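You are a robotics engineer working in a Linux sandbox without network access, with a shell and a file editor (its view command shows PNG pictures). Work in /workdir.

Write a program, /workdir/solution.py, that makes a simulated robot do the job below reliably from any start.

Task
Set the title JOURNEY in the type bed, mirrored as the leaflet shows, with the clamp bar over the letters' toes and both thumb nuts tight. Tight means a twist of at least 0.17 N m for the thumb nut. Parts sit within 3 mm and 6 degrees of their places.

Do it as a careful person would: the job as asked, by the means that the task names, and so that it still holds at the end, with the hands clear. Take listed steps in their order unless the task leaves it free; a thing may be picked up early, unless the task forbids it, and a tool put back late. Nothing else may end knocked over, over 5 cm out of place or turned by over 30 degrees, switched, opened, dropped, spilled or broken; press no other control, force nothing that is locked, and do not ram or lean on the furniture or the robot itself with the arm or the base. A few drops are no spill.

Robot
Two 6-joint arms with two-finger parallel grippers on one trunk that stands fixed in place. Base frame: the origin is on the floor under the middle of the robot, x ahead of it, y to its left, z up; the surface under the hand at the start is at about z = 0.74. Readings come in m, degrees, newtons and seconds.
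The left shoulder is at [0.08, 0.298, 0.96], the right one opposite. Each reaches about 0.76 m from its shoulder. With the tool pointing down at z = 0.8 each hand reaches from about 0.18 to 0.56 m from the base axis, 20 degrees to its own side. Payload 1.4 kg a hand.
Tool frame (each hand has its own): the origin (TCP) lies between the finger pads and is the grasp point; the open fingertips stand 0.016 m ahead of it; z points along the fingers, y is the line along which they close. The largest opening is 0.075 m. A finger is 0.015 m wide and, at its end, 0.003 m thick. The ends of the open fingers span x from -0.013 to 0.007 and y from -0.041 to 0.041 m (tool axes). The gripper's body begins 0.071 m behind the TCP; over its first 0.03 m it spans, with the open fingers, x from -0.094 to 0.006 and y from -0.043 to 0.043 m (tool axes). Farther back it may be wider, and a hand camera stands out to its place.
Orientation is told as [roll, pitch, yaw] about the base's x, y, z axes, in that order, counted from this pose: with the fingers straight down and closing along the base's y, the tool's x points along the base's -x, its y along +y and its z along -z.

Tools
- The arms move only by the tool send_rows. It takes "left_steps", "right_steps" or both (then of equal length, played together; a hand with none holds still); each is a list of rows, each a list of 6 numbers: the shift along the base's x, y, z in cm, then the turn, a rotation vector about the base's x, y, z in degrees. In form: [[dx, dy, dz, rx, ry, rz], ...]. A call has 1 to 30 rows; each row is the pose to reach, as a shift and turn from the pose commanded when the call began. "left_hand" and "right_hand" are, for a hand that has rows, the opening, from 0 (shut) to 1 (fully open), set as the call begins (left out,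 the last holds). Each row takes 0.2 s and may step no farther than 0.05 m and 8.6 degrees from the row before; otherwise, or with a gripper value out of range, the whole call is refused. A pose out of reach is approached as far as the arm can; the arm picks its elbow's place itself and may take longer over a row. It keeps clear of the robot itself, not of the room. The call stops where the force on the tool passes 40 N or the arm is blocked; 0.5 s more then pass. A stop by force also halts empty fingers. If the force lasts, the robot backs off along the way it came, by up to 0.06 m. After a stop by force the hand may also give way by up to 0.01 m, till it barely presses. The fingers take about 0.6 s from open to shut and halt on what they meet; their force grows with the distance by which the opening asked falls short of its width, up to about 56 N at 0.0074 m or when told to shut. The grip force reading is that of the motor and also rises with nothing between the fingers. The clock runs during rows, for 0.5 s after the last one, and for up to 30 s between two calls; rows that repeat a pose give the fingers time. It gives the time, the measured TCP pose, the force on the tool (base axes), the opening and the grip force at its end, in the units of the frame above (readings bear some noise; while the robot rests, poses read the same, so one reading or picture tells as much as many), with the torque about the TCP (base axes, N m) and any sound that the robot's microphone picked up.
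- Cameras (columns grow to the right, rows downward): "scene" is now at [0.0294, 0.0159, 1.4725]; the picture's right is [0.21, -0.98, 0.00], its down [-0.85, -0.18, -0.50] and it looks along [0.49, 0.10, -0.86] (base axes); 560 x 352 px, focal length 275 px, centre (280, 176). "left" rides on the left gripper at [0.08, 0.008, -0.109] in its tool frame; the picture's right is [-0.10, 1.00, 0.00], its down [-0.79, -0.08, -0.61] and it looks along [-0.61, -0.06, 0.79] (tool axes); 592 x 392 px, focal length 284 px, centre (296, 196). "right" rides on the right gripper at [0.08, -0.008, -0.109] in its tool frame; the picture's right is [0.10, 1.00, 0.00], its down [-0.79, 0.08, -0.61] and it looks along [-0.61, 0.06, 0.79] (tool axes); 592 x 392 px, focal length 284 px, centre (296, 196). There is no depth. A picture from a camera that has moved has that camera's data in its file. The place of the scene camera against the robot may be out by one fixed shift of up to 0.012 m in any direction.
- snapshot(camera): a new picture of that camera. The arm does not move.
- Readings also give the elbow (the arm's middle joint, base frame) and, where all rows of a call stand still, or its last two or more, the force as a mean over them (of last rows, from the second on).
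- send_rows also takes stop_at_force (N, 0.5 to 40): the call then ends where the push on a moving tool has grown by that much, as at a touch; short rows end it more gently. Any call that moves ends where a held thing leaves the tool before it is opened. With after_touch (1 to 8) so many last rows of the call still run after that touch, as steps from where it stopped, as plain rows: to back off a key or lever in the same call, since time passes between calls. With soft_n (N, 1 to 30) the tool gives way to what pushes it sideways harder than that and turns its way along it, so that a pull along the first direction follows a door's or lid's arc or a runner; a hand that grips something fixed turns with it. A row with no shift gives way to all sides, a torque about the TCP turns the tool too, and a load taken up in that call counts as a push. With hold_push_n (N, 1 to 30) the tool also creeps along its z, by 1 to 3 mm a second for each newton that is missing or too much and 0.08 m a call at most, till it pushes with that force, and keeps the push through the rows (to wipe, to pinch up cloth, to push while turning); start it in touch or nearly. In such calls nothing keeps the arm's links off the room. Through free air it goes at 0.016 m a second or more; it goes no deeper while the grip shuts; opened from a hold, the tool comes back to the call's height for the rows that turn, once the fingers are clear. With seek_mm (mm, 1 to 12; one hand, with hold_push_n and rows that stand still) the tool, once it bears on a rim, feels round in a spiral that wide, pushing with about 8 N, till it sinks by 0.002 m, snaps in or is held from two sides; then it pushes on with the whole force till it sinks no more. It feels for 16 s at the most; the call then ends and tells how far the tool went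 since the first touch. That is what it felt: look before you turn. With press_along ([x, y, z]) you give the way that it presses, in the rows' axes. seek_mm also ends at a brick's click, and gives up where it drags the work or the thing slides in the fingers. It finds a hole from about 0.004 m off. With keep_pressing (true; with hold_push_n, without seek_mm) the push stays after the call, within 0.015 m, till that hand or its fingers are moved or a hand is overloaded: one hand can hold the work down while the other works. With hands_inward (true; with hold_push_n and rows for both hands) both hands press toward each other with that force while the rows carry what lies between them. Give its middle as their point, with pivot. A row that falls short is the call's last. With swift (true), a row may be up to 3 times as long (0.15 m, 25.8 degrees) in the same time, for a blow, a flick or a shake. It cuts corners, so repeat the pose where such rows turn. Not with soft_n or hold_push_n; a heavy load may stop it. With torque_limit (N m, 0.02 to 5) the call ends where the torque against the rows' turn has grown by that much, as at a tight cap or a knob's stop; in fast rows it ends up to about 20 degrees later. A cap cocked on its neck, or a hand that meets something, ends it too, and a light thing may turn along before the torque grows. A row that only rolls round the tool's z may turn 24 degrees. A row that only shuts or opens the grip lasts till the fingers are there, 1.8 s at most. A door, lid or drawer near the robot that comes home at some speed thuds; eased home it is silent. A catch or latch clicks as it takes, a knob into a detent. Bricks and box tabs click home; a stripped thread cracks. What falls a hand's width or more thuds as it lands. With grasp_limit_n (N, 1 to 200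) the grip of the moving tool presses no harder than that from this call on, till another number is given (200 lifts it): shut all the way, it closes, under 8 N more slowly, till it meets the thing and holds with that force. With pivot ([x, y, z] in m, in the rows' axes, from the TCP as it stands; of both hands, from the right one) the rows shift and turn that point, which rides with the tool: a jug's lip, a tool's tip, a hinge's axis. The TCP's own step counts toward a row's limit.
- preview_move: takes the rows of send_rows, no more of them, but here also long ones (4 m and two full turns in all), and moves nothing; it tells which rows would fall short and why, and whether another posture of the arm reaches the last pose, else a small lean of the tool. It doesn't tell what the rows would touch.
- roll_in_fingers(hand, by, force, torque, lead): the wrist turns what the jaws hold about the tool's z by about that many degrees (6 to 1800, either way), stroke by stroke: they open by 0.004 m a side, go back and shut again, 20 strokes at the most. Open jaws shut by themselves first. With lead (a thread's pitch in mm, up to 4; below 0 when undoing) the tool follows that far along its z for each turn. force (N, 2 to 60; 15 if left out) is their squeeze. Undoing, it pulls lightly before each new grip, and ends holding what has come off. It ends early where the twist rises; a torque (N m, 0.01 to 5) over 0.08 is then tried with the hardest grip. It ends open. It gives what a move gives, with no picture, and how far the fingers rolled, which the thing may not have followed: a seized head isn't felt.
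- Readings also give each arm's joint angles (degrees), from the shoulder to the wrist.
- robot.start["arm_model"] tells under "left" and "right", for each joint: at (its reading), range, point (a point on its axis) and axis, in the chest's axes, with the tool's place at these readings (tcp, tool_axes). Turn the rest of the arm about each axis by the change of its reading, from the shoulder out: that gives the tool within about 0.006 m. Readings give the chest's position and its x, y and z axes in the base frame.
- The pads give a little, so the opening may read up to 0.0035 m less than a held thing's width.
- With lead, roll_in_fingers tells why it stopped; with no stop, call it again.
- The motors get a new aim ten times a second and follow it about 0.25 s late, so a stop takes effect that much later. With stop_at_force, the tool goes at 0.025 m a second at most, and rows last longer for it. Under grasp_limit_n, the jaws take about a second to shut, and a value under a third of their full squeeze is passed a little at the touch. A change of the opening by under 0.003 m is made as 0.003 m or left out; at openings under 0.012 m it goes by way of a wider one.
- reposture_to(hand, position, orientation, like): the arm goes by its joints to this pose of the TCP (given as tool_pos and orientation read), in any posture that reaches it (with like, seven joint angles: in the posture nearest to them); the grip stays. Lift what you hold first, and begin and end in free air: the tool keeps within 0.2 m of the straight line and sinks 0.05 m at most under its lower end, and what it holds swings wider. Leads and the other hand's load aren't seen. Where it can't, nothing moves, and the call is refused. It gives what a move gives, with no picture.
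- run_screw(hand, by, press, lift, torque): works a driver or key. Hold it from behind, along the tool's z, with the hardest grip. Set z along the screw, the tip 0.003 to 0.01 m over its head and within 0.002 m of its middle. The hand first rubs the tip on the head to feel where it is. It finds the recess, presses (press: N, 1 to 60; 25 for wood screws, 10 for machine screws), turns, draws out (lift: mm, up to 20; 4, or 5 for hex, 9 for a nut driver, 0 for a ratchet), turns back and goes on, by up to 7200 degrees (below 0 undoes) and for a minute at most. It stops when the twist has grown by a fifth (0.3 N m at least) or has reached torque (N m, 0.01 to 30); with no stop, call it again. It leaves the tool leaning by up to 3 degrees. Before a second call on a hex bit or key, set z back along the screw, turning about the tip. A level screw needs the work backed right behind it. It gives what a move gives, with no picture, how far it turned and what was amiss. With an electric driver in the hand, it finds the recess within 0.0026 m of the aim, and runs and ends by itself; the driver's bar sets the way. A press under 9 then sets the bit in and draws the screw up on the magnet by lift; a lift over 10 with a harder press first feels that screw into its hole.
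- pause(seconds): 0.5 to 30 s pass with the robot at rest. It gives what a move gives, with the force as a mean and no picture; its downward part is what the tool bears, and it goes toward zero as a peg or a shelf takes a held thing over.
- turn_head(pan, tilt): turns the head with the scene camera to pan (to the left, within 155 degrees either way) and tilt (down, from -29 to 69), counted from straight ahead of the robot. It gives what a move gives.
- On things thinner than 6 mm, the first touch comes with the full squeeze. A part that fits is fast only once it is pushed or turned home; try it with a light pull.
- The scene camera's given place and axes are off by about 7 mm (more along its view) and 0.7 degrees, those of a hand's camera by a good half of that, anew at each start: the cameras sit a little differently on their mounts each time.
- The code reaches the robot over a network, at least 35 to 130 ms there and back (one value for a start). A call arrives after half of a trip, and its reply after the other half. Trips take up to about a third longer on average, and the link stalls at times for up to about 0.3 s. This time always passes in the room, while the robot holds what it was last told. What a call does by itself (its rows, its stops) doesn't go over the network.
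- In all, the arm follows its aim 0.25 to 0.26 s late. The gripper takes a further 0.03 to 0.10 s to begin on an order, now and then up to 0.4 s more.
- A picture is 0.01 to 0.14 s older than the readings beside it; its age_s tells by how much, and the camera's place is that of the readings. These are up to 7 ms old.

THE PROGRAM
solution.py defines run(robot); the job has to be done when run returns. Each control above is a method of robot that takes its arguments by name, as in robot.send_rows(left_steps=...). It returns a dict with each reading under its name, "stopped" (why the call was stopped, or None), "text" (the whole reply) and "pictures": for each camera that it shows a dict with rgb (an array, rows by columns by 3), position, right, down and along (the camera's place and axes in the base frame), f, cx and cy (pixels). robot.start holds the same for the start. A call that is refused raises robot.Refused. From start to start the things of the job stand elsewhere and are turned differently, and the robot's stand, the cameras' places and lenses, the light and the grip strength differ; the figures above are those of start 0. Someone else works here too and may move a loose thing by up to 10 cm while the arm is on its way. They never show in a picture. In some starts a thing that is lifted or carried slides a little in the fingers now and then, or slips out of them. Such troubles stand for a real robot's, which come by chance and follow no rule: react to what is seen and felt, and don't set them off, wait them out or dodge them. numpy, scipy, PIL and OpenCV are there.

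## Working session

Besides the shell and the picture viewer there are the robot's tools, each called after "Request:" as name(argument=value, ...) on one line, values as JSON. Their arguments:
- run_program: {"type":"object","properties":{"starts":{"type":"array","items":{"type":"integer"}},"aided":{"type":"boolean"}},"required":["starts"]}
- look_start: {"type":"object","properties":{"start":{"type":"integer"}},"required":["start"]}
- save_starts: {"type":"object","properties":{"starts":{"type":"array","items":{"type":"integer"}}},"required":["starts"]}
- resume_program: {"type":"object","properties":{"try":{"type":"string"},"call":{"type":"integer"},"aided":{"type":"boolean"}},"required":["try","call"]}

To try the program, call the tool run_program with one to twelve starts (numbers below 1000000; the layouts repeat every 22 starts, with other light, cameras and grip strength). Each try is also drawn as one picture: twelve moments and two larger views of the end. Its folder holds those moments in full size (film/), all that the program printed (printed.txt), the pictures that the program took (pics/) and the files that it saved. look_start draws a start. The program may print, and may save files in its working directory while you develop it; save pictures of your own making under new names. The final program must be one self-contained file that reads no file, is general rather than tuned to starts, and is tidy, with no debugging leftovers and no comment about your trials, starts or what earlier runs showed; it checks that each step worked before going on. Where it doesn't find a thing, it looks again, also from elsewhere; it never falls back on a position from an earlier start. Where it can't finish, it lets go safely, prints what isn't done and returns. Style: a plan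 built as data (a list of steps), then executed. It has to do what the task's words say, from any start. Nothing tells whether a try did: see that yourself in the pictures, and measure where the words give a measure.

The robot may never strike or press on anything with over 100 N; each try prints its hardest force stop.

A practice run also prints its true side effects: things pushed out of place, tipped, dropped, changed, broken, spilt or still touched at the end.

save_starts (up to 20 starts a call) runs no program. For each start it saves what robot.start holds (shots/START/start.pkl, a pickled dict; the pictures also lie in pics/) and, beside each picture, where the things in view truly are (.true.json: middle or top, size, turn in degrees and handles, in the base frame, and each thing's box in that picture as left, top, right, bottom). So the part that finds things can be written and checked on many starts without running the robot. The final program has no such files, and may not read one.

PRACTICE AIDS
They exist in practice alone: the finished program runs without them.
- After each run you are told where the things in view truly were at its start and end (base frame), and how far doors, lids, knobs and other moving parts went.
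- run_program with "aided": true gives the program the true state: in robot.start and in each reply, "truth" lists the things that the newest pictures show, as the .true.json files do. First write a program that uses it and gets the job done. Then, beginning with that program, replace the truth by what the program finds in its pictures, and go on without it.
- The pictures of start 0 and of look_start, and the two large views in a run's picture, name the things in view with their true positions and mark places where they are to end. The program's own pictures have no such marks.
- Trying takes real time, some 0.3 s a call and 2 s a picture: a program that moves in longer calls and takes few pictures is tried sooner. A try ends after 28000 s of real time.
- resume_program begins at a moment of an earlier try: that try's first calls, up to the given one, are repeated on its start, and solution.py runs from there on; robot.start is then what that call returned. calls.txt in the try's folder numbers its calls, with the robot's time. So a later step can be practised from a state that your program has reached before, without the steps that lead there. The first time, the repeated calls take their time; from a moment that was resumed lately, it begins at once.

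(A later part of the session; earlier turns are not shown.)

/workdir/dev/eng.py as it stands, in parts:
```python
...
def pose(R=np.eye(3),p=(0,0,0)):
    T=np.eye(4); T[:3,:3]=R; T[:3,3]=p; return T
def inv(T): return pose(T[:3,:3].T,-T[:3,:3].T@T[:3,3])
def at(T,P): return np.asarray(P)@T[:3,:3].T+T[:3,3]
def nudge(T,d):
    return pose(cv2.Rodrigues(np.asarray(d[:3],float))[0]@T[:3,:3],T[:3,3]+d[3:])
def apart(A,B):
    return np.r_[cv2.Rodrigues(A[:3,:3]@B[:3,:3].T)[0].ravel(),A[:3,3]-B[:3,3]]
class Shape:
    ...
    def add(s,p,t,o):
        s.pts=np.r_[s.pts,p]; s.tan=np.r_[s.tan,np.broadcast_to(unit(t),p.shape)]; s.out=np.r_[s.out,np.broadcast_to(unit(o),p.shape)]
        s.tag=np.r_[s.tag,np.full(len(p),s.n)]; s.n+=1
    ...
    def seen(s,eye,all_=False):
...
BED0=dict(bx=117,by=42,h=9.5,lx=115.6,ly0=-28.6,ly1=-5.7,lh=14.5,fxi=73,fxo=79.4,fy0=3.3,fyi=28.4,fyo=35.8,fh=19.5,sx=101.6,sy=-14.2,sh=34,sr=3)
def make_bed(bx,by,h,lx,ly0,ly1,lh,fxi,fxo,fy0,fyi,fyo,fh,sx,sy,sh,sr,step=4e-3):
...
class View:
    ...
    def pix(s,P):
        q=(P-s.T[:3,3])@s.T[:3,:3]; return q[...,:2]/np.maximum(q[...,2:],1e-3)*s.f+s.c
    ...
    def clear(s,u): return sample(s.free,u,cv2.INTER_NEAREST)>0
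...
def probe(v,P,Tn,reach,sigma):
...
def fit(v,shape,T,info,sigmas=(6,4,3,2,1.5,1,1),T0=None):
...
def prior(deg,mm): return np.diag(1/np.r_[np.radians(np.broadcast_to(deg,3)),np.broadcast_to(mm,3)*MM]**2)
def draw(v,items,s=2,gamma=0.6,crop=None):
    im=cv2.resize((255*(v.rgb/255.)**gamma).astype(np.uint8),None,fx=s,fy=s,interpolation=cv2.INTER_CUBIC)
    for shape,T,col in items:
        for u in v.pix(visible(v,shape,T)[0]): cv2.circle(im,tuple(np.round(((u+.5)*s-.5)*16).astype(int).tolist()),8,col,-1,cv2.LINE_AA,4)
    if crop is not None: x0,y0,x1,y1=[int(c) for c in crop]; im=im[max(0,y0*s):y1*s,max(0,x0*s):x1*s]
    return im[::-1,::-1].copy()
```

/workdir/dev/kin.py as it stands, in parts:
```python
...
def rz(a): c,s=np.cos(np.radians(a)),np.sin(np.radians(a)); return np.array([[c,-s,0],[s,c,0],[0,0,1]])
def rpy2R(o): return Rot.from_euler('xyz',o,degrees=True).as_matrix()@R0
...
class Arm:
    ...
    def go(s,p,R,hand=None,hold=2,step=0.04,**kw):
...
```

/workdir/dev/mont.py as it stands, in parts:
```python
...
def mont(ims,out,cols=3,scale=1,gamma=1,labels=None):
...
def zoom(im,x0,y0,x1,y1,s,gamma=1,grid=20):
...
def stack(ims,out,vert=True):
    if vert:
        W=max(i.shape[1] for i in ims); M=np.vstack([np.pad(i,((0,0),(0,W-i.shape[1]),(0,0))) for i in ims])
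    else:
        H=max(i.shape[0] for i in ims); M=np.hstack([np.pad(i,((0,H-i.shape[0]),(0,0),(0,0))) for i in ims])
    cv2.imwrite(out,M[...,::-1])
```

View /tmp/a.png

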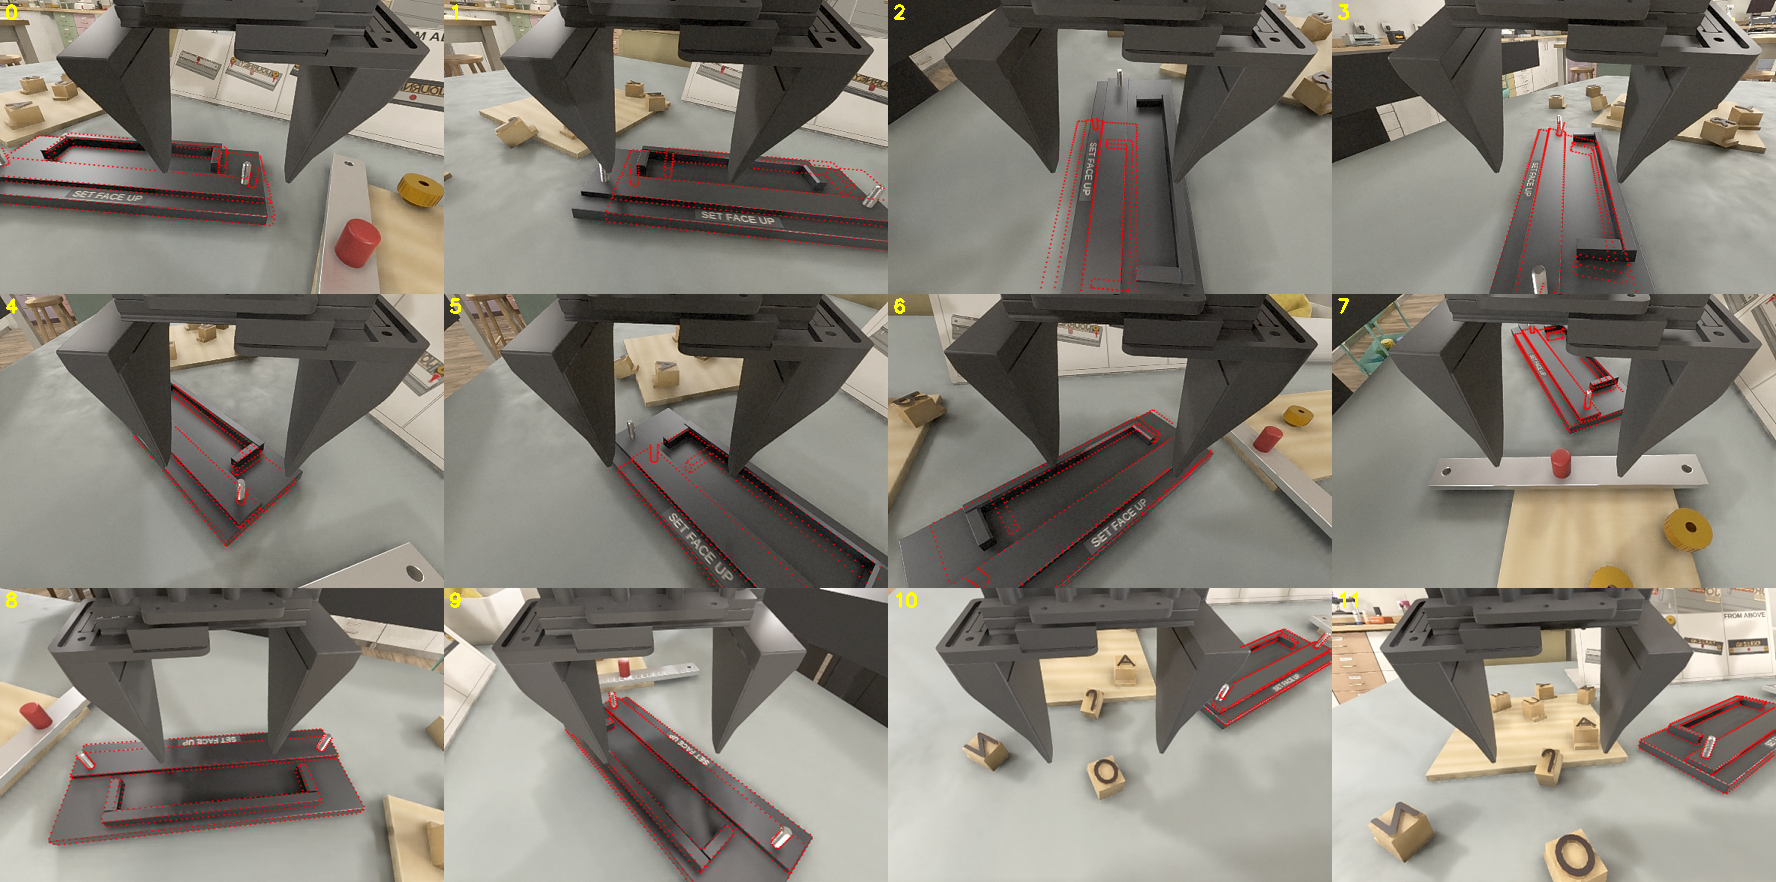

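```bash
cd /workdir; cat dev/kin.py > solution.py; cat >> solution.py <<'E'
LOG=[]
def shot(robot,A,tag):
    r=robot.snapshot(camera=A.side); LOG.append((tag,A.side,r['pictures'][A.side],{k:v for k,v in A.r.items() if k!='pictures'},r.get('truth')))
    pickle.dump(LOG,open('log.pkl','wb'))
def both(L,R):
    r=L.r if L.r['time_s']>R.r['time_s'] else R.r; L.r=R.r=r
def run(robot):
    L=Arm(robot,'left'); R=Arm(robot,'right')
    R.go([0.3,-0.35,0.95],rpy2R([0,0,0]))
    L.go([0.25,0.0,0.86],rpy2R([0,0,-60]))
    for h in (1,0.66,0.33,0):
        L.go(L.p,L.R,hand=h,hold=5); shot(robot,L,'fing')
    # view the left gripper with the right camera
    L.go([0.36,0.06,0.92],rpy2R([0,0,0]),hand=0.35)
    R.go([0.36,-0.2,0.98],rpy2R([0,-30,70]))
    R.go([0.36,-0.05,1.0],rpy2R([0,-60,85]))
    for yaw in (0,-30,-60,-90,-135,45):
        L.go([0.36,0.07,0.92],rpy2R([0,0,yaw])); both(L,R); shot(robot,R,'side')
    L.go([0.25,0.35,0.95],rpy2R([0,0,0]))
    R.go([0.30,-0.15,0.95],rpy2R([0,0,45]))
    R.go([0.25,-0.1,0.86],rpy2R([0,0,60]))
    for h in (1,0.66,0.33,0):
        R.go(R.p,R.R,hand=h,hold=5); shot(robot,R,'fing')
E
```

```text
(no output)
```

Request:
run_program(starts=[7,29,9])

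```text
start 7: the program ran to its end; ended at 50 s after 36 calls; force stops 0; side effects: none; picture: runs/007_start7/film.png
truly, at the start (base frame, m): type bed middle [0.54, 0.009, 0.758], turned 172.0 degrees; wood letter middle [0.547, 0.19, 0.76], turned -92.0 degrees; wood letter middle [0.461, 0.236, 0.76], turned -166.0 degrees; wood letter middle [0.641, 0.261, 0.76], turned 85.0 degrees; wood letter middle [0.54, 0.08, 0.75], turned 86.0 degrees; wood letter middle [0.399, 0.169, 0.752], turned 136.0 degrees; wood letter middle [0.642, 0.129, 0.76], turned -140.0 degrees; wood letter middle [0.641, 0.193, 0.76], turned 122.0 degrees; clamp bar middle [0.558, -0.235, 0.763], turned -74.0 degrees; thumb nut middle [0.442, -0.305, 0.749], turned -99.0 degrees; thumb nut middle [0.461, -0.395, 0.749], turned 3.0 degrees; clamp board middle [0.521, -0.298, 0.744], turned -77.0 degrees; spare letter middle [0.483, 0.13, 0.76], turned -96.0 degrees; spare letter middle [0.547, 0.25, 0.76], turned -87.0 degrees
truly, at the end (base frame, m): type bed middle [0.54, 0.009, 0.758], turned 172.0 degrees; wood letter middle [0.547, 0.19, 0.76], turned -92.0 degrees; wood letter middle [0.461, 0.236, 0.76], turned -166.0 degrees; wood letter middle [0.641, 0.261, 0.76], turned 85.0 degrees; wood letter middle [0.54, 0.08, 0.75], turned 86.0 degrees; wood letter middle [0.399, 0.169, 0.752], turned 136.0 degrees; wood letter middle [0.642, 0.129, 0.76], turned -140.0 degrees; wood letter middle [0.641, 0.193, 0.76], turned 122.0 degrees; clamp bar middle [0.558, -0.235, 0.763], turned -74.0 degrees; spare letter middle [0.483, 0.13, 0.76], turned -96.0 degrees; clamp board middle [0.521, -0.298, 0.744], turned -77.0 degrees; spare letter middle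 [0.547, 0.25, 0.76], turned -87.0 degrees; letter board middle [0.55, 0.19, 0.744], turned -90.0 degrees
2, -0.7] 0.075 5.8
left cmd [0.25 0.   0.86] [  0.   0. -60.] got [0.2494, -0.0004, 0.8609] [-0.2, -0.5, -59.8] None [-0.4, 0.4, -0.1] 0.075 7.6
left cmd [0.25 0.   0.86] [  0.   0. -60.] got [0.2491, -0.0007, 0.8609] [0.0, -0.5, -59.8] None [-0.2, -0.2, 0.6] 0.05 9.7
left cmd [0.25 0.   0.86] [  0.   0. -60.] got [0.2495, -0.0008, 0.8605] [-0.1, -0.1, -60.0] None [-0.4, 0.2, -0.3] 0.0251 11.8
left cmd [0.25 0.   0.86] [  0.   0. -60.] got [0.2493, -0.0008, 0.8604] [-0.1, -0.1, -60.1] None [1.5, -0.4, 1.0] 0.0 13.9
left cmd [0.36 0.06 0.92] [0. 0. 0.] got [0.3583, 0.0591, 0.9219] [-0.2, -0.4, -0.4] None [0.0, 0.2, -0.3] 0.026 16.6
right cmd [ 0.36 -0.2   0.98] [  0. -30.  70.] got [0.3591, -0.2015, 0.9782] [0.2, -29.8, 69.7] None [-1.2, 0.1, -0.7] 0.075 19.6
right cmd [ 0.36 -0.05  1.  ] [  0. -60.  85.] got [0.364, -0.0528, 1.0001] [-0.9, -59.9, 85.5] None [0.7, -0.4, 1.2] 0.075 21.6
left cmd [0.36 0.07 0.92] [0. 0. 0.] got [0.3584, 0.0693, 0.92] [0.1, 0.1, -0.2] None [1.5, -0.5, 0.9] 0.026 22.8
left cmd [0.36 0.07 0.92] [  0.   0. -30.] got [0.3601, 0.0705, 0.9225] [0.0, -0.4, -29.7] None [-0.4, -0.1, 0.3] 0.026 24.7
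left cmd [0.36 0.07 0.92] [  0.   0. -60.] got [0.3601, 0.0697, 0.9188] [-0.1, 0.1, -59.7] None [1.4, -0.7, 0.1] 0.026 26.6
left cmd [0.36 0.07 0.92] [  0.   0. -90.] got [0.359, 0.0704, 0.918] [-0.2, 0.2, -76.7] None [-2.8, 3.2, -0.7] 0.026 28.1
left cmd [0.36 0.07 0.92] [   0.    0. -135.] got [0.3594, 0.0702, 0.9188] [-0.2, 0.2, -76.7] None [1.1, 0.8, -0.4] 0.026 29.1
left cmd [0.36 0.07 0.92] [ 0.  0. 45.] got [0.3586, 0.0728, 0.9187] [0.4, -0.1, 86.5] None [-2.0, 1.4, -0.1] 0.026 34.3
left cmd [0.25 0.35 0.95] [0. 0. 0.] got [0.2515, 0.3525, 0.949] [0.3, 0.4, 41.3] None [0.6, -1.0, 0.4] 0.026 37.0
right cmd [ 0.3  -0.15  0.95] [ 0.  0. 45.] got [0.2966, -0.1513, 0.9519] [-0.1, 0.0, 45.0] None [-0.3, 0.1, 0.1] 0.075 39.8
right cmd [ 0.25 -0.1   0.86] [ 0.  0. 60.] got [0.2497, -0.0994, 0.8607] [-0.2, -0.3, 59.8] None [0.2, -0.3, 0.1] 0.075 41.4
right cmd [ 0.25 -0.1   0.86] [ 0.  0. 60.] got [0.2497, -0.0995, 0.8607] [-0.2, -0.3, 59.8] None [0.0, 0.4, 0.1] 0.075 43.2
right cmd [ 0.25 -0.1   0.86] [ 0.  0. 60.] got [0.2491, -0.1006, 0.8599] [0.0, -0.1, 59.8] None [-0.5, -0.2, -0.7] 0.05 45.3
right cmd [ 0.25 -0.1   0.86] [ 0.  0. 60.] got [0.2494, -0.1003, 0.8597] [0.0, -0.2, 59.8] None [0.6, -0.1, -0.3] 0.0251 47.4
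right cmd [ 0.25 -0.1   0.86] [ 0.  0. 60.] got [0.2494, -0.1001, 0.8596] [0.0, -0.3, 59.8] None [-0.6, -0.4, 0.0] 0.0 49.6

start 29: the program ran to its end; ended at 49 s after 36 calls; force stops 0; side effects: none; picture: runs/007_start29/film.png
truly, at the start (base frame, m): type bed middle [0.54, 0.009, 0.758], turned 172.0 degrees; wood letter middle [0.547, 0.19, 0.76], turned -92.0 degrees; wood letter middle [0.461, 0.236, 0.76], turned -166.0 degrees; wood letter middle [0.641, 0.261, 0.76], turned 85.0 degrees; wood letter middle [0.54, 0.08, 0.75], turned 86.0 degrees; wood letter middle [0.399, 0.169, 0.752], turned 136.0 degrees; wood letter middle [0.642, 0.129, 0.76], turned -140.0 degrees; wood letter middle [0.641, 0.193, 0.76], turned 122.0 degrees; clamp bar middle [0.558, -0.235, 0.763], turned -74.0 degrees; thumb nut middle [0.442, -0.305, 0.749], turned -99.0 degrees; thumb nut middle [0.461, -0.395, 0.749], turned 3.0 degrees; clamp board middle [0.521, -0.298, 0.744], turned -77.0 degrees; spare letter middle [0.483, 0.13, 0.76], turned -96.0 degrees; spare letter middle [0.547, 0.25, 0.76], turned -87.0 degrees; letter board middle [0.55, 0.19, 0.744], turned -90.0 degrees
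truly, at the end (base frame, m): type bed middle [0.54, 0.009, 0.758], turned 172.0 degrees; wood letter middle [0.547, 0.19, 0.76], turned -92.0 degrees; wood letter middle [0.461, 0.236, 0.76], turned -166.0 degrees; wood letter middle [0.641, 0.261, 0.76], turned 85.0 degrees; wood letter middle [0.54, 0.08, 0.75], turned 86.0 degrees; wood letter middle [0.399, 0.169, 0.752], turned 136.0 degrees; wood letter middle [0.642, 0.129, 0.76], turned -140.0 degrees; wood letter middle [0.641, 0.193, 0.76], turned 122.0 degrees; clamp bar middle [0.558, -0.235, 0.763], turned -74.0 degrees; spare letter middle [0.483, 0.13, 0.76], turned -96.0 degrees; clamp board middle [0.521, -0.298, 0.744], turned -77.0 degrees; spare letter middle [0.547, 0.25, 0.76], turned -87.0 degrees; letter board middle [0.55, 0.19, 0.744], turned -90.0 degrees
None [0.2, -0.5, -0.8] 0.075 5.6
left cmd [0.25 0.   0.86] [  0.   0. -60.] got [0.2532, 0.0013, 0.8625] [0.1, -0.3, -59.8] None [-0.1, 0.3, 0.8] 0.075 7.4
left cmd [0.25 0.   0.86] [  0.   0. -60.] got [0.253, 0.0014, 0.8616] [0.1, -0.3, -59.7] None [0.7, 0.5, -0.8] 0.0501 9.5
left cmd [0.25 0.   0.86] [  0.   0. -60.] got [0.253, 0.0018, 0.8615] [0.1, -0.2, -59.8] None [1.4, 0.6, -1.2] 0.025 11.6
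left cmd [0.25 0.   0.86] [  0.   0. -60.] got [0.253, 0.0017, 0.8615] [0.1, -0.2, -59.8] None [0.0, -0.2, 0.6] 0.0 13.7
left cmd [0.36 0.06 0.92] [0. 0. 0.] got [0.3576, 0.0586, 0.9188] [-0.1, -0.1, 0.0] None [-0.6, 1.1, -0.4] 0.026 16.4
right cmd [ 0.36 -0.2   0.98] [  0. -30.  70.] got [0.3586, -0.2022, 0.9804] [0.1, -29.7, 69.5] None [-0.7, 1.5, 0.2] 0.075 19.4
right cmd [ 0.36 -0.05  1.  ] [  0. -60.  85.] got [0.3609, -0.0478, 0.9985] [0.0, -59.7, 84.8] None [-0.4, 0.1, -0.2] 0.075 21.4
left cmd [0.36 0.07 0.92] [0. 0. 0.] got [0.3573, 0.0674, 0.9166] [0.3, 0.4, 0.2] None [0.9, -0.7, -0.3] 0.026 22.6
left cmd [0.36 0.07 0.92] [  0.   0. -30.] got [0.3601, 0.0703, 0.9198] [0.1, -0.1, -29.8] None [0.3, 0.5, 0.2] 0.026 24.5
left cmd [0.36 0.07 0.92] [  0.   0. -60.] got [0.3595, 0.0708, 0.9178] [0.0, 0.4, -59.6] None [1.0, -1.1, 0.0] 0.026 26.4
left cmd [0.36 0.07 0.92] [  0.   0. -90.] got [0.3602, 0.0707, 0.9176] [-0.3, 0.4, -70.5] None [-0.3, -0.3, -0.2] 0.026 27.5
left cmd [0.36 0.07 0.92] [   0.    0. -135.] got [0.3602, 0.0702, 0.9178] [-0.1, 0.5, -70.7] None [0.9, -1.1, 0.0] 0.026 28.4
left cmd [0.36 0.07 0.92] [ 0.  0. 45.] got [0.3601, 0.0711, 0.9187] [0.3, -0.3, 86.1] None [-0.4, -0.6, 0.3] 0.026 33.3
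left cmd [0.25 0.35 0.95] [0. 0. 0.] got [0.25, 0.3523, 0.9489] [0.4, 0.0, 41.3] None [0.0, -0.1, -0.3] 0.026 36.0
right cmd [ 0.3  -0.15  0.95] [ 0.  0. 45.] got [0.3003, -0.1509, 0.9518] [-0.1, -0.1, 45.1] None [0.8, 0.6, 1.0] 0.075 38.8
right cmd [ 0.25 -0.1   0.86] [ 0.  0. 60.] got [0.247, -0.0993, 0.8611] [0.0, -0.2, 59.9] None [0.7, 0.9, 0.0] 0.075 40.4
right cmd [ 0.25 -0.1   0.86] [ 0.  0. 60.] got [0.2468, -0.0994, 0.861] [-0.1, -0.2, 59.9] None [0.1, -0.4, 0.2] 0.075 42.3
right cmd [ 0.25 -0.1   0.86] [ 0.  0. 60.] got [0.2468, -0.0994, 0.861] [-0.1, -0.2, 59.9] None [0.5, 1.0, -0.6] 0.0501 44.4
right cmd [ 0.25 -0.1   0.86] [ 0.  0. 60.] got [0.2468, -0.0994, 0.861] [-0.1, -0.2, 59.9] None [-0.3, -1.1, -0.2] 0.025 46.5
right cmd [ 0.25 -0.1   0.86] [ 0.  0. 60.] got [0.2468, -0.0994, 0.861] [-0.1, -0.1, 59.9] None [-0.1, 0.1, 0.1] 0.0 48.6

start 9: the program ran to its end; ended at 48 s after 36 calls; force stops 0; side effects: none; picture: runs/007_start9/film.png
truly, at the start (base frame, m): type bed middle [0.478, -0.069, 0.758], turned 142.0 degrees; wood letter middle [0.485, 0.231, 0.76], turned -145.0 degrees; wood letter middle [0.502, 0.314, 0.751], turned 72.0 degrees; wood letter middle [0.572, 0.308, 0.75], turned 105.0 degrees; wood letter middle [0.663, 0.21, 0.756], turned -112.0 degrees; wood letter middle [0.374, 0.207, 0.752], turned 105.0 degrees; wood letter middle [0.543, 0.151, 0.76], turned 10.0 degrees; wood letter middle [0.609, 0.085, 0.757], turned -178.0 degrees; clamp bar middle [0.552, -0.354, 0.763], turned -96.0 degrees; thumb nut middle [0.443, -0.279, 0.752], turned 87.0 degrees; thumb nut middle [0.472, -0.452, 0.757], turned -179.0 degrees; clamp board middle [0.519, -0.35, 0.744], turned -96.0 degrees; spare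 letter middle [0.547, 0.25, 0.76], turned -87.0 degrees; spare letter middle [0.483, 0.13, 0.76], turned -96.0 degrees; letter board middle [0.55, 0.19, 0.744], turned -90.0 degrees
truly, at the end (base frame, m): type bed middle [0.478, -0.069, 0.758], turned 142.0 degrees; wood letter middle [0.485, 0.231, 0.76], turned -145.0 degrees; wood letter middle [0.502, 0.314, 0.751], turned 72.0 degrees; wood letter middle [0.572, 0.308, 0.75], turned 105.0 degrees; wood letter middle [0.663, 0.21, 0.756], turned -112.0 degrees; wood letter middle [0.374, 0.207, 0.752], turned 105.0 degrees; wood letter middle [0.543, 0.151, 0.76], turned 10.0 degrees; wood letter middle [0.609, 0.085, 0.757], turned -178.0 degrees; clamp bar middle [0.552, -0.354, 0.763], turned -96.0 degrees; spare letter middle [0.483, 0.13, 0.76], turned -96.0 degrees; spare letter middle [0.547, 0.25, 0.76], turned -87.0 degrees; clamp board middle [0.519, -0.35, 0.744], turned -96.0 degrees; letter board middle [0.55, 0.19, 0.744], turned -90.0 degrees
0.1, 0.3, -0.1] 0.075 5.2
left cmd [0.25 0.   0.86] [  0.   0. -60.] got [0.2494, 0.0011, 0.8601] [0.0, -0.4, -59.8] None [-0.3, 0.0, 0.8] 0.075 6.9
left cmd [0.25 0.   0.86] [  0.   0. -60.] got [0.2494, 0.0012, 0.8599] [0.1, -0.1, -59.8] None [-0.1, 0.7, 0.8] 0.0499 9.0
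left cmd [0.25 0.   0.86] [  0.   0. -60.] got [0.2498, 0.0009, 0.8598] [0.1, -0.3, -59.8] None [0.6, -1.3, 0.0] 0.0251 11.1
left cmd [0.25 0.   0.86] [  0.   0. -60.] got [0.2492, 0.0013, 0.8599] [-0.1, -0.1, -60.0] None [0.7, 0.3, -0.1] 0.0 13.1
left cmd [0.36 0.06 0.92] [0. 0. 0.] got [0.3597, 0.0596, 0.9215] [-0.2, -0.3, -0.3] None [-0.6, 0.6, -0.1] 0.026 15.8
right cmd [ 0.36 -0.2   0.98] [  0. -30.  70.] got [0.359, -0.202, 0.9802] [0.1, -29.6, 69.8] None [0.3, -0.3, 0.2] 0.075 18.8
right cmd [ 0.36 -0.05  1.  ] [  0. -60.  85.] got [0.3614, -0.0508, 1.0012] [-0.6, -59.8, 85.3] None [-0.3, 0.2, 0.5] 0.075 20.7
left cmd [0.36 0.07 0.92] [0. 0. 0.] got [0.3595, 0.0695, 0.9167] [0.3, 0.4, 0.0] None [0.7, -1.2, -0.3] 0.026 21.9
left cmd [0.36 0.07 0.92] [  0.   0. -30.] got [0.36, 0.0713, 0.9201] [0.0, -0.1, -29.8] None [0.6, 1.0, -0.2] 0.026 23.8
left cmd [0.36 0.07 0.92] [  0.   0. -60.] got [0.36, 0.0708, 0.9174] [-0.1, 0.3, -59.8] None [0.3, -0.7, -0.5] 0.026 25.6
left cmd [0.36 0.07 0.92] [  0.   0. -90.] got [0.3607, 0.0705, 0.9179] [-0.1, 0.1, -75.1] None [-0.2, -0.4, -0.2] 0.026 26.9
left cmd [0.36 0.07 0.92] [   0.    0. -135.] got [0.3607, 0.0705, 0.9179] [-0.1, 0.1, -75.1] None [-0.2, 0.1, -0.6] 0.026 27.8
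left cmd [0.36 0.07 0.92] [ 0.  0. 45.] got [0.3587, 0.0722, 0.9181] [0.3, -0.1, 83.2] None [-0.3, 0.1, 0.0] 0.026 32.8
left cmd [0.25 0.35 0.95] [0. 0. 0.] got [0.25, 0.3522, 0.9481] [0.1, 0.3, 41.6] None [-0.1, -0.1, 0.5] 0.026 35.5
right cmd [ 0.3  -0.15  0.95] [ 0.  0. 45.] got [0.2994, -0.1503, 0.9504] [0.1, -0.1, 45.1] None [0.4, -0.6, -0.2] 0.075 38.2
right cmd [ 0.25 -0.1   0.86] [ 0.  0. 60.] got [0.2502, -0.0986, 0.8622] [0.1, -0.4, 60.0] None [-0.2, -0.5, 0.4] 0.075 39.8
right cmd [ 0.25 -0.1   0.86] [ 0.  0. 60.] got [0.2501, -0.0986, 0.8621] [0.1, -0.4, 60.0] None [-0.5, 0.2, 0.3] 0.075 41.6
right cmd [ 0.25 -0.1   0.86] [ 0.  0. 60.] got [0.2503, -0.0992, 0.8621] [0.0, -0.3, 60.0] None [0.5, 0.6, 0.5] 0.0499 43.6
right cmd [ 0.25 -0.1   0.86] [ 0.  0. 60.] got [0.2501, -0.0999, 0.8612] [0.0, -0.2, 59.9] None [0.6, -0.1, 0.4] 0.0251 45.7
right cmd [ 0.25 -0.1   0.86] [ 0.  0. 60.] got [0.2502, -0.0996, 0.8611] [0.0, -0.3, 59.9] None [-0.1, -0.9, -0.7] 0.0 47.8
```

```bash
cd /workdir; ls runs; d=$(ls -d runs/*start7|tail -1); cut -c1-150 $d/printed.txt | tail -18 | head -12;  python3 -c "
import sys; sys.path.insert(0,'dev')
from mont import *
L=pickle.load(open('$d/log.pkl','rb'))
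mont([l[2]['rgb'][::-1,::-1] for l in L[1:10]],'/tmp/a.png',gamma=0.55)
"
```

```text
002_start1
004_start0
005_start0
006_start0
007_start29
007_start7
007_start9
left cmd [0.25 0.   0.86] [  0.   0. -60.] got [0.2495, -0.0008, 0.8605] [-0.1, -0.1, -60.0] None [-0.4, 0.2, -0.3] 0.0251 11.8
left cmd [0.25 0.   0.86] [  0.   0. -60.] got [0.2493, -0.0008, 0.8604] [-0.1, -0.1, -60.1] None [1.5, -0.4, 1.0] 0.0 13.9
left cmd [0.36 0.06 0.92] [0. 0. 0.] got [0.3583, 0.0591, 0.9219] [-0.2, -0.4, -0.4] None [0.0, 0.2, -0.3] 0.026 16.6
right cmd [ 0.36 -0.2   0.98] [  0. -30.  70.] got [0.3591, -0.2015, 0.9782] [0.2, -29.8, 69.7] None [-1.2, 0.1, -0.7] 0.075 19.6
right cmd [ 0.36 -0.05  1.  ] [  0. -60.  85.] got [0.364, -0.0528, 1.0001] [-0.9, -59.9, 85.5] None [0.7, -0.4, 1.2] 0.075 21.6
left cmd [0.36 0.07 0.92] [0. 0. 0.] got [0.3584, 0.0693, 0.92] [0.1, 0.1, -0.2] None [1.5, -0.5, 0.9] 0.026 22.8
left cmd [0.36 0.07 0.92] [  0.   0. -30.] got [0.3601, 0.0705, 0.9225] [0.0, -0.4, -29.7] None [-0.4, -0.1, 0.3] 0.026 24.7
left cmd [0.36 0.07 0.92] [  0.   0. -60.] got [0.3601, 0.0697, 0.9188] [-0.1, 0.1, -59.7] None [1.4, -0.7, 0.1] 0.026 26.6
left cmd [0.36 0.07 0.92] [  0.   0. -90.] got [0.359, 0.0704, 0.918] [-0.2, 0.2, -76.7] None [-2.8, 3.2, -0.7] 0.026 28.1
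left cmd [0.36 0.07 0.92] [   0.    0. -135.] got [0.3594, 0.0702, 0.9188] [-0.2, 0.2, -76.7] None [1.1, 0.8, -0.4] 0.026 29.1
left cmd [0.36 0.07 0.92] [ 0.  0. 45.] got [0.3586, 0.0728, 0.9187] [0.4, -0.1, 86.5] None [-2.0, 1.4, -0.1] 0.026 34.3
left cmd [0.25 0.35 0.95] [0. 0. 0.] got [0.2515, 0.3525, 0.949] [0.3, 0.4, 41.3] None [0.6, -1.0, 0.4] 0.026 37.0
```

View /tmp/a.png

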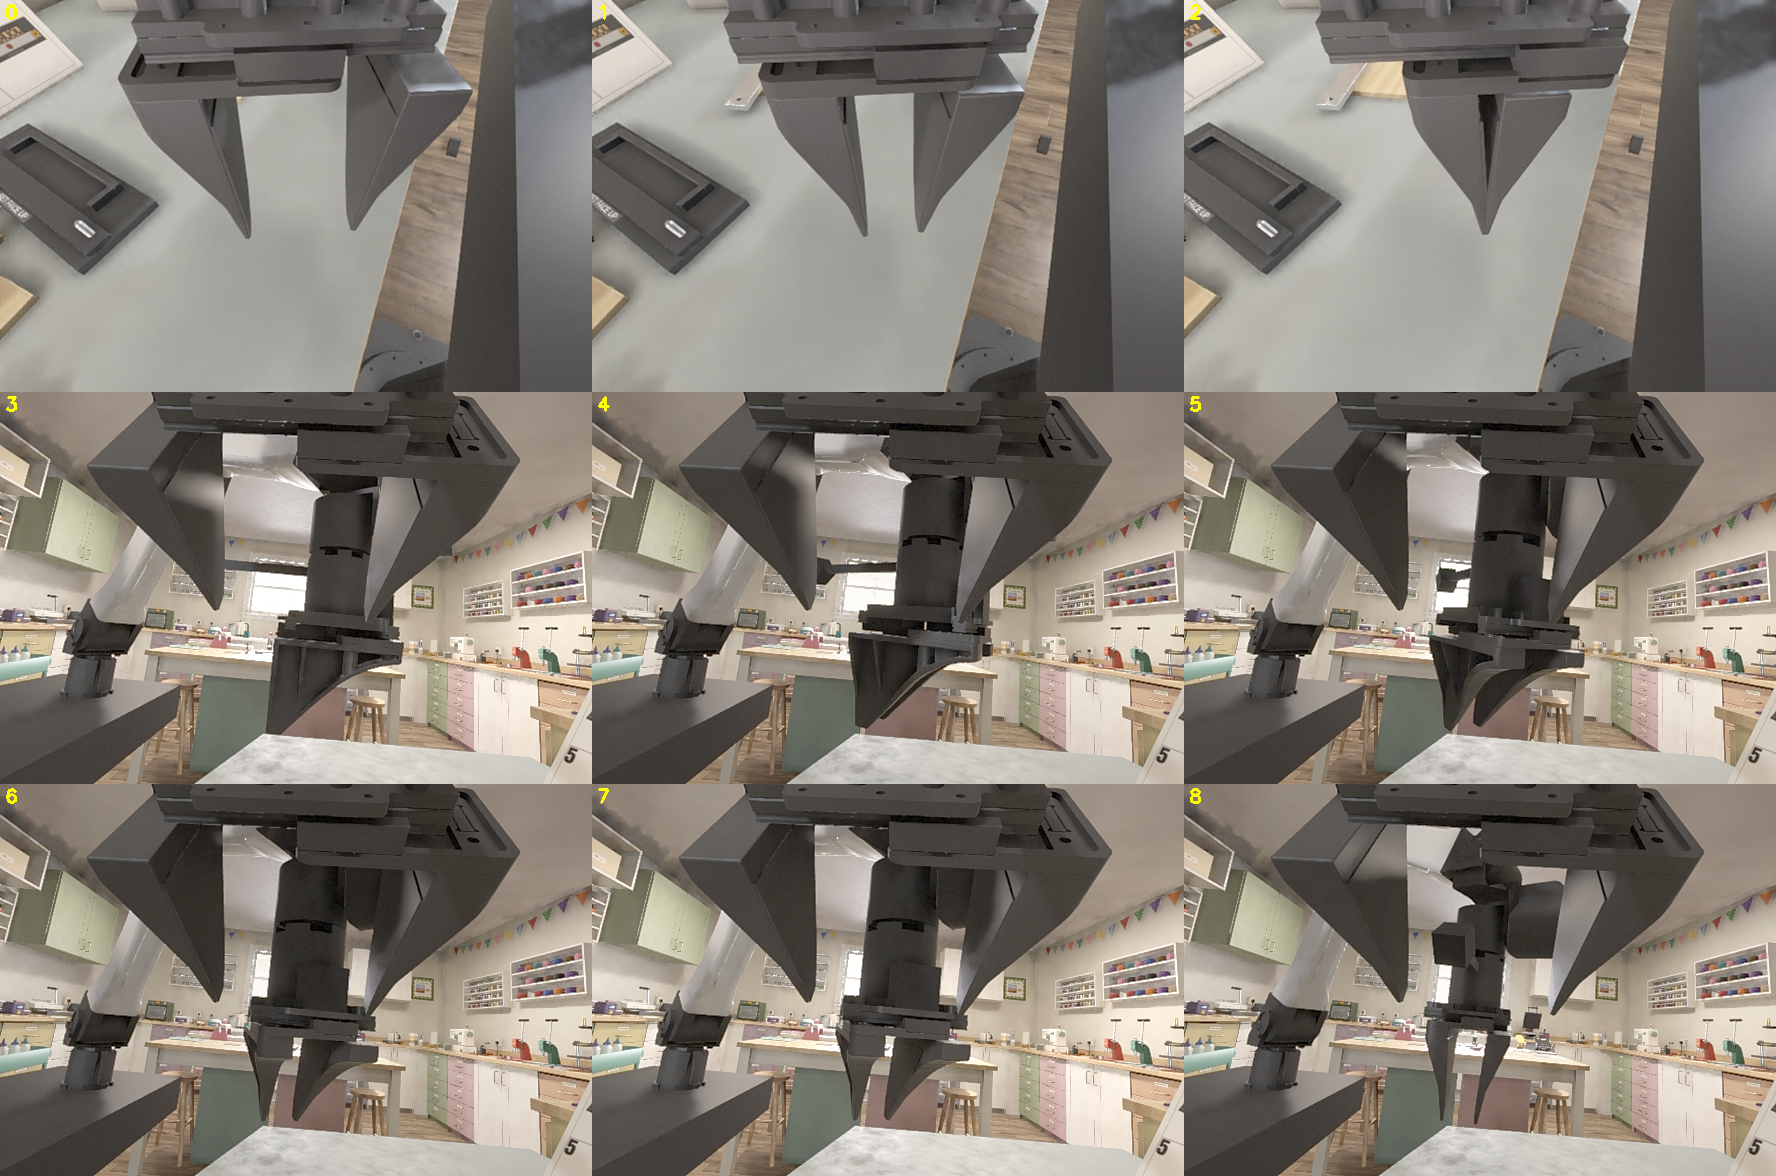

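```bash
cd /workdir; python3 -c "
import sys; sys.path.insert(0,'dev')
from mont import *
L=pickle.load(open('runs/007_start7/log.pkl','rb'))
f=lambda i:np.ascontiguousarray(L[i][2]['rgb'][::-1,::-1])
stack([np.hstack([zoom(f(4),250,205,420,355,4,0.5),zoom(f(5),240,205,410,355,4,0.5)]),np.hstack([zoom(f(1),110,40,480,250,2,0.5),zoom(f(3),205,40,455,250,2,0.5)])],'/tmp/a.png')
print(L[4][3]['left_tool_pos'],L[4][3]['right_tool_pos'],L[4][2]['position'])
"
```

```text
[0.3584, 0.0693, 0.92] [0.364, -0.0528, 1.0001] [ 0.3594 -0.1873  0.9858]
```

View /tmp/a.png

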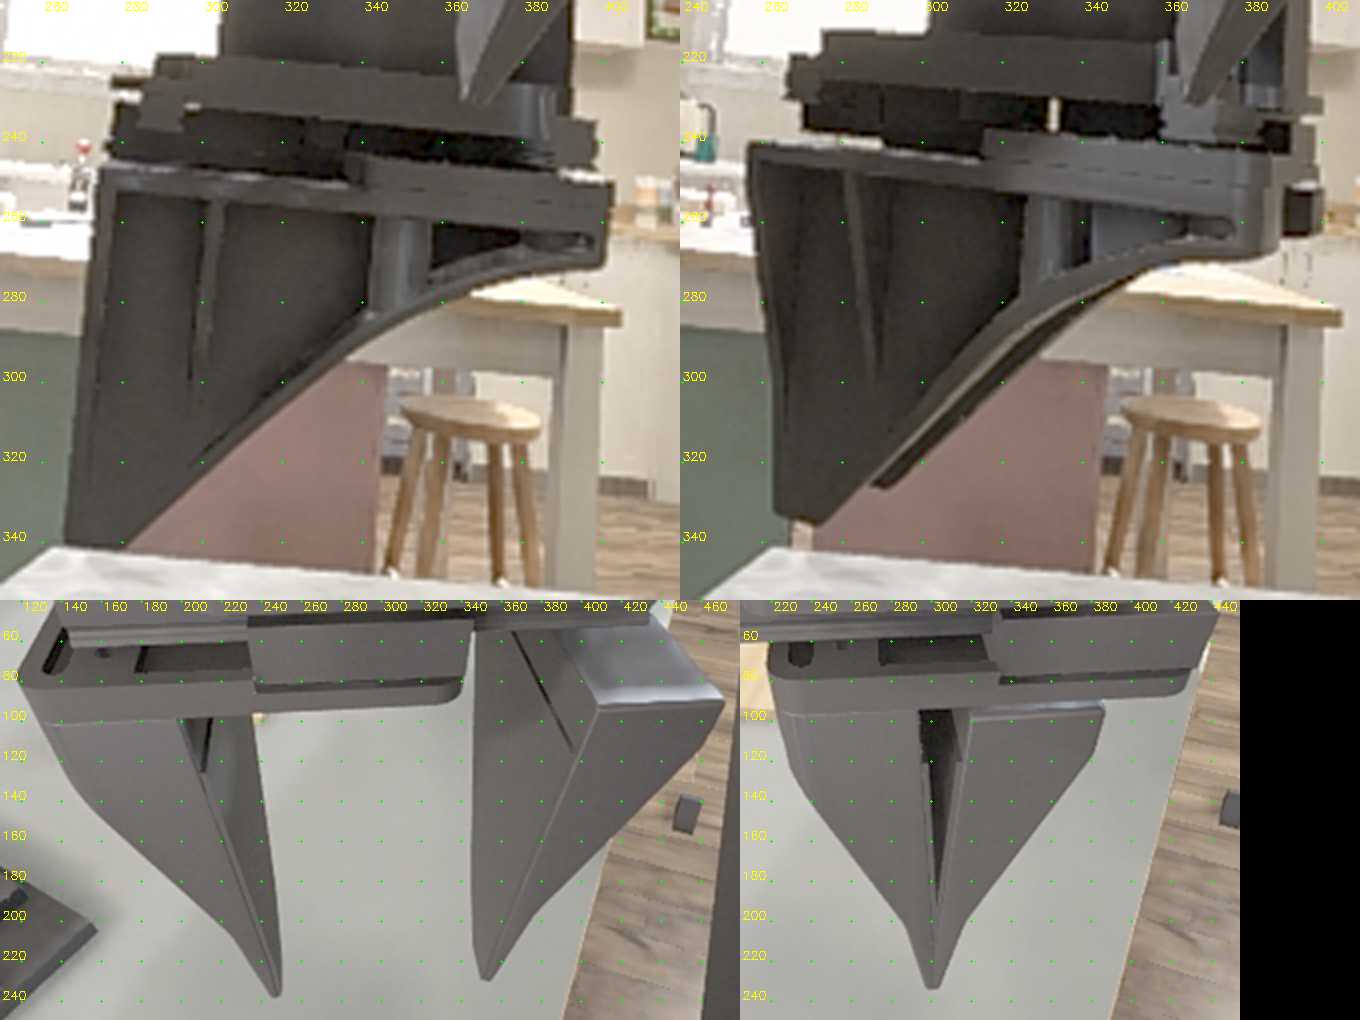

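```bash
cd /workdir; cat >> dev/eng.py <<'E'
def edge_maps(v,spread):
    key=('maps',spread)
    if key not in v.__dict__:
        gx,gy=cv2.Sobel(v.log,-1,1,0,scale=1/8),cv2.Sobel(v.log,-1,0,1,scale=1/8)
        a,b,c=(gx*gx).sum(2),(gx*gy).sum(2),(gy*gy).sum(2); tot=a+c
        st=tot/(tot+0.06**2)*cv2.erode(v.free,np.ones((3,3))); M=[]
        for t in np.arange(8)*np.pi/8:
            al=(a*np.cos(t)**2+2*b*np.cos(t)*np.sin(t)+c*np.sin(t)**2)/(tot+1e-9)
            m=cv2.blur(cv2.dilate((st*al**6).astype(np.float32),np.ones((spread,spread))),(spread,spread))
            m[v.free==0]=0.3; M.append(m)
        v.__dict__[key]=np.array(M)
    return v.__dict__[key]
def scan(v,shape,T,shifts,spread,most=160):
    P,Tn=shape.seen(at(inv(T),v.T[:3,3])); P=at(T,P); Tn=Tn@T[:3,:3].T
    t=v.pix(P+Tn*1e-4)-v.pix(P); b=np.round((np.arctan2(t[:,1],t[:,0])+np.pi/2)/np.pi*8).astype(int)%8
    like=(np.abs(Tn@Tn.T)>0.9).sum(1); w=like**-0.5
    k=np.searchsorted(np.cumsum(w)/w.sum(),(np.arange(most)+.5)/most)
    M=edge_maps(v,spread); Rc=v.T[:3,:3]
    q=((P[k]-v.T[:3,3])@Rc).astype(np.float32)[None]+(shifts@Rc).astype(np.float32)[:,None]
    z=v.f/np.maximum(q[...,2],1e-3)
    x=np.clip(q[...,0]*z+v.c[0]+.5,0,M.shape[2]-1).astype(np.int32); y=np.clip(q[...,1]*z+v.c[1]+.5,0,M.shape[1]-1).astype(np.int32)
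    return M[b[k],y,x].mean(1)
def grid(r,step):
    g=np.arange(-r,r+1e-9,step); return np.array([(x,y,0) for x in g for y in g if x*x+y*y<=r*r*1.1])
def search(v,shape,T0,r,deg,dz,info,keep=6,step=0.002):
    c=[]; G=grid(r,step)
    for a in deg:
        for z in dz:
            T=nudge(T0,np.r_[0,0,np.radians(a),0,0,z]); s=scan(v,shape,T,G,5); j=s.argmax()
            c.append((s[j],nudge(T,np.r_[0,0,0,G[j]])))
    c.sort(key=lambda a:-a[0])
    return max((fit(v,shape,T,info,(5,4,3,3,2,2,1.5,1,1),T0) for _,T in c[:keep]),key=lambda a:a[1])
E
cat > dev/ba.py <<'E'
from eng import *
def adjust(make,P,free,obs,sigmas=(2,1.5,1,1,0.8,0.8),lens=False,pp={}):
    """obs: list of dict(v,T,group,info,T0,kw); poses shared within a group move together (in camera frame)"""
    P=dict(P); groups=sorted({o['group'] for o in obs}); lp=np.zeros(2); P0=dict(P)
    for sg in sigmas:
        n=len(free)+2+6*len(groups); H=np.eye(n)*1e-2; g=np.zeros(n); rs=[]; done=set(); cache={}
        for o in obs:
            v,T=o['v'],o['T']; eye=at(inv(T),v.T[:3,3]); kw=o.get('kw',{}); key=str(kw)
            if key not in cache: cache[key]=[make(**P,**kw)]+[make(**{**P,k:P[k]+1e-3},**kw) for k in free]
            sh=cache[key]
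            A,Tn,vis=sh[0].seen(eye,True); W=at(T,A); vis&=v.clear(v.pix(W)); W=W[vis]
            u,nn,off,w=probe(v,W,Tn[vis]@T[:3,:3].T,np.ceil(2.2*sg),sg)
            J=np.zeros((len(u),n))
            for i,k in enumerate(free):
                B=sh[i+1].seen(eye,True)[0]
                if len(B)==len(A): J[:,i]=((v.pix(at(T,B[vis]))-u)*nn).sum(1)/1e-3
            if lens:
                d=u-v.c; J[:,len(free)]=(d*nn).sum(1)*0.01; J[:,len(free)+1]=(d*nn).sum(1)*(d*d).sum(1)/v.f**2*0.01
            q=(W-v.T[:3,3])@v.T[:3,:3]
            G=(np.c_[nn,-(nn*q[:,:2]).sum(1)/q[:,2]]*v.f/q[:,2:])@v.T[:3,:3].T
            j=len(free)+2+6*groups.index(o['group']); J[:,j:j+6]=np.c_[np.cross(W-T[:3,3],G),G]
            w=w/0.5**2; H+=J.T@(J*w[:,None]); g+=J.T@(w*off); rs+=list(off[w>1.5])
            if o['group'] not in done:
                done.add(o['group']); H[j:j+6,j:j+6]+=o['info']; g[j:j+6]-=o['info']@apart(T,o['T0'])
        for k,s in pp.items():
            i=free.index(k); H[i,i]+=1/s**2; g[i]-=(P[k]-P0[k])/s**2
        d=np.linalg.solve(H,g)
        for i,k in enumerate(free): P[k]=P[k]+d[i]
        for o in obs: j=len(free)+2+6*groups.index(o['group']); o['T']=nudge(o['T'],d[j:j+6])
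    print('rms',np.std(rs),len(rs),'lens % (f,k1)',d[len(free):len(free)+2])
    sd=np.sqrt(np.diag(np.linalg.inv(H)))
    print({k:round(float(P[k]),2) for k in free}); print('sd',{k:round(float(s),2) for k,s in zip(free,sd)})
    return P
E
cat > /tmp/t.py <<'E'
import sys; sys.path.insert(0,'dev')
from ba import *; from mont import *
L=pickle.load(open('runs/005_start0/log.pkl','rb'))
bed=make_bed(**BED0); T0=pose(rz(-65),[0.434,0.05,0.74]); ims=[]; obs=[]
for i,l in enumerate(L):
    if l[0]!='bed' and i not in (41,45,46,21,23): continue
    v=View(l[2]); v.free&=1-np.load(f'/tmp/mask_{l[1]}.npy'); t=time.time()
    T,sc=search(v,bed,T0,0.03,(-4,-2,0,2,4),(-0.012,-0.006,0,0.006,0.012),prior(5,15))
    d=apart(T,T0); print(i,l[1],round(sc,2),np.degrees(d[:3]),d[3:]*1000,round(time.time()-t,2))
    obs.append(dict(v=v,T=T,T0=T0,group=i,info=prior(5,15)))
free=[k for k in BED0 if k not in ('bx',)]
P=adjust(make_bed,BED0,free,obs,(2,1.5,1.5,1,1,1,0.8,0.8,0.8,0.8))
adjust(make_bed,P,free,[dict(o) for o in obs],(0.8,),lens=True)
pickle.dump([(o['group'],o['T']) for o in obs],open('/tmp/bedfits.pkl','wb'))
bed=make_bed(**P)
mont([draw(o['v'],[(bed,o['T'],(255,0,0))],2,crop=(80,40,520,260)) for o in (obs[1],obs[4],obs[12],obs[17])],'/tmp/a.png',cols=2)
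E
time python3 /tmp/t.py
```

```text
8 right 0.67 [ 0.4694 -3.1969  0.4611] [-6.0659  9.7365 15.6387] 0.29
9 right 0.65 [ 2.2443 -5.1495 -0.4014] [-1.8888 11.9504 14.2411] 0.27
10 right 0.74 [ 3.0189 -3.3169  0.7158] [-8.3135 15.8663 16.6838] 0.27
11 right 0.77 [ 2.1865 -2.5852  1.5798] [ 6.1428 12.0485 14.989 ] 0.31
12 right 0.52 [0.0287 6.0364 1.7986] [10.0682 28.075   3.7401] 0.26
13 right 0.75 [ 1.8967 -3.4949  1.4183] [8.526  9.0104 9.5999] 0.31
14 right 0.73 [ 3.0197 -3.7841  1.3525] [ 8.5414 12.3952 11.5322] 0.3
15 right 0.74 [ 3.6852 -3.7252  1.2668] [ 8.3857 15.6594 12.0453] 0.25
16 right 0.69 [ 2.1279 -4.272   1.2649] [ 2.5168  6.4105 13.9147] 0.32
17 right 0.67 [ 2.4405 -3.6313  1.1849] [ 1.3055 10.7518 15.2009] 0.28
18 right 0.58 [ 6.2461 -5.0458  2.8546] [ 5.5625 20.3484  9.1513] 0.27
19 right 0.7 [ 2.4764 -5.8426  0.7944] [-2.1665 13.2447  7.2063] 0.26
20 right 0.73 [ 2.9496 -2.9851  1.4739] [-8.7934 18.0194 14.3359] 0.27
21 right 0.75 [ 1.3821 -4.5807  1.256 ] [-7.9945  8.5644 11.0142] 0.31
23 right 0.81 [ 1.8329 -4.2447  2.079 ] [ 0.4325  9.0614 14.0604] 0.31
36 left 0.71 [-0.6284 -2.0147  0.6201] [ -4.0656 -11.2175   0.5003] 0.32
37 left 0.72 [-0.5472 -2.2991  0.8728] [-2.2339 -8.5091  2.2265] 0.3
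38 left 0.79 [-0.1002 -2.389   0.7253] [  0.4145 -12.7462   0.765 ] 0.26
39 left 0.78 [-0.3433 -2.5458  1.0608] [ 1.7903 -9.4466  1.6729] 0.32
40 left 0.76 [ 0.225  -2.0951  0.8502] [ 2.9735 -7.8932  1.7498] 0.29
41 left 0.78 [ 0.5521 -3.6058  0.6735] [15.5643  0.779  -6.0211] 0.26
45 left 0.78 [ 1.5768 -3.1281  0.9498] [ 7.7704  3.8993 -7.2259] 0.25
46 left 0.78 [ 0.3791 -2.1269  1.2563] [10.3159  3.9044  6.0282] 0.26
rms 0.43611522372851974 8591 lens % (f,k1) [0. 0.]
{'by': 41.89, 'h': 9.68, 'lx': 115.28, 'ly0': -28.8, 'ly1': -5.57, 'lh': 14.64, 'fxi': 73.0, 'fxo': 79.68, 'fy0': 3.11, 'fyi': 28.4, 'fyo': 35.88, 'fh': 20.04, 'sx': 101.28, 'sy': -14.33, 'sh': 34.0, 'sr': 3.12}
sd {'by': 0.02, 'h': 0.04, 'lx': 0.03, 'ly0': 0.02, 'ly1': 0.02, 'lh': 0.04, 'fxi': 10.0, 'fxo': 0.03, 'fy0': 0.03, 'fyi': 0.02, 'fyo': 0.02, 'fh': 0.04, 'sx': 0.03, 'sy': 0.03, 'sh': 10.0, 'sr': 0.01}
rms 0.4359968686084794 8600 lens % (f,k1) [-0.446  -0.1528]
{'by': 41.89, 'h': 9.67, 'lx': 115.27, 'ly0': -28.81, 'ly1': -5.56, 'lh': 14.61, 'fxi': 73.0, 'fxo': 79.67, 'fy0': 3.11, 'fyi': 28.4, 'fyo': 35.87, 'fh': 20.02, 'sx': 101.25, 'sy': -14.32, 'sh': 34.0, 'sr': 3.12}
sd {'by': 0.02, 'h': 0.04, 'lx': 0.03, 'ly0': 0.02, 'ly1': 0.02, 'lh': 0.04, 'fxi': 10.0, 'fxo': 0.03, 'fy0': 0.03, 'fyi': 0.02, 'fyo': 0.03, 'fh': 0.04, 'sx': 0.03, 'sy': 0.03, 'sh': 10.0, 'sr': 0.01}
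real	0m11.521s
user	0m21.259s
sys	0m0.700s
```

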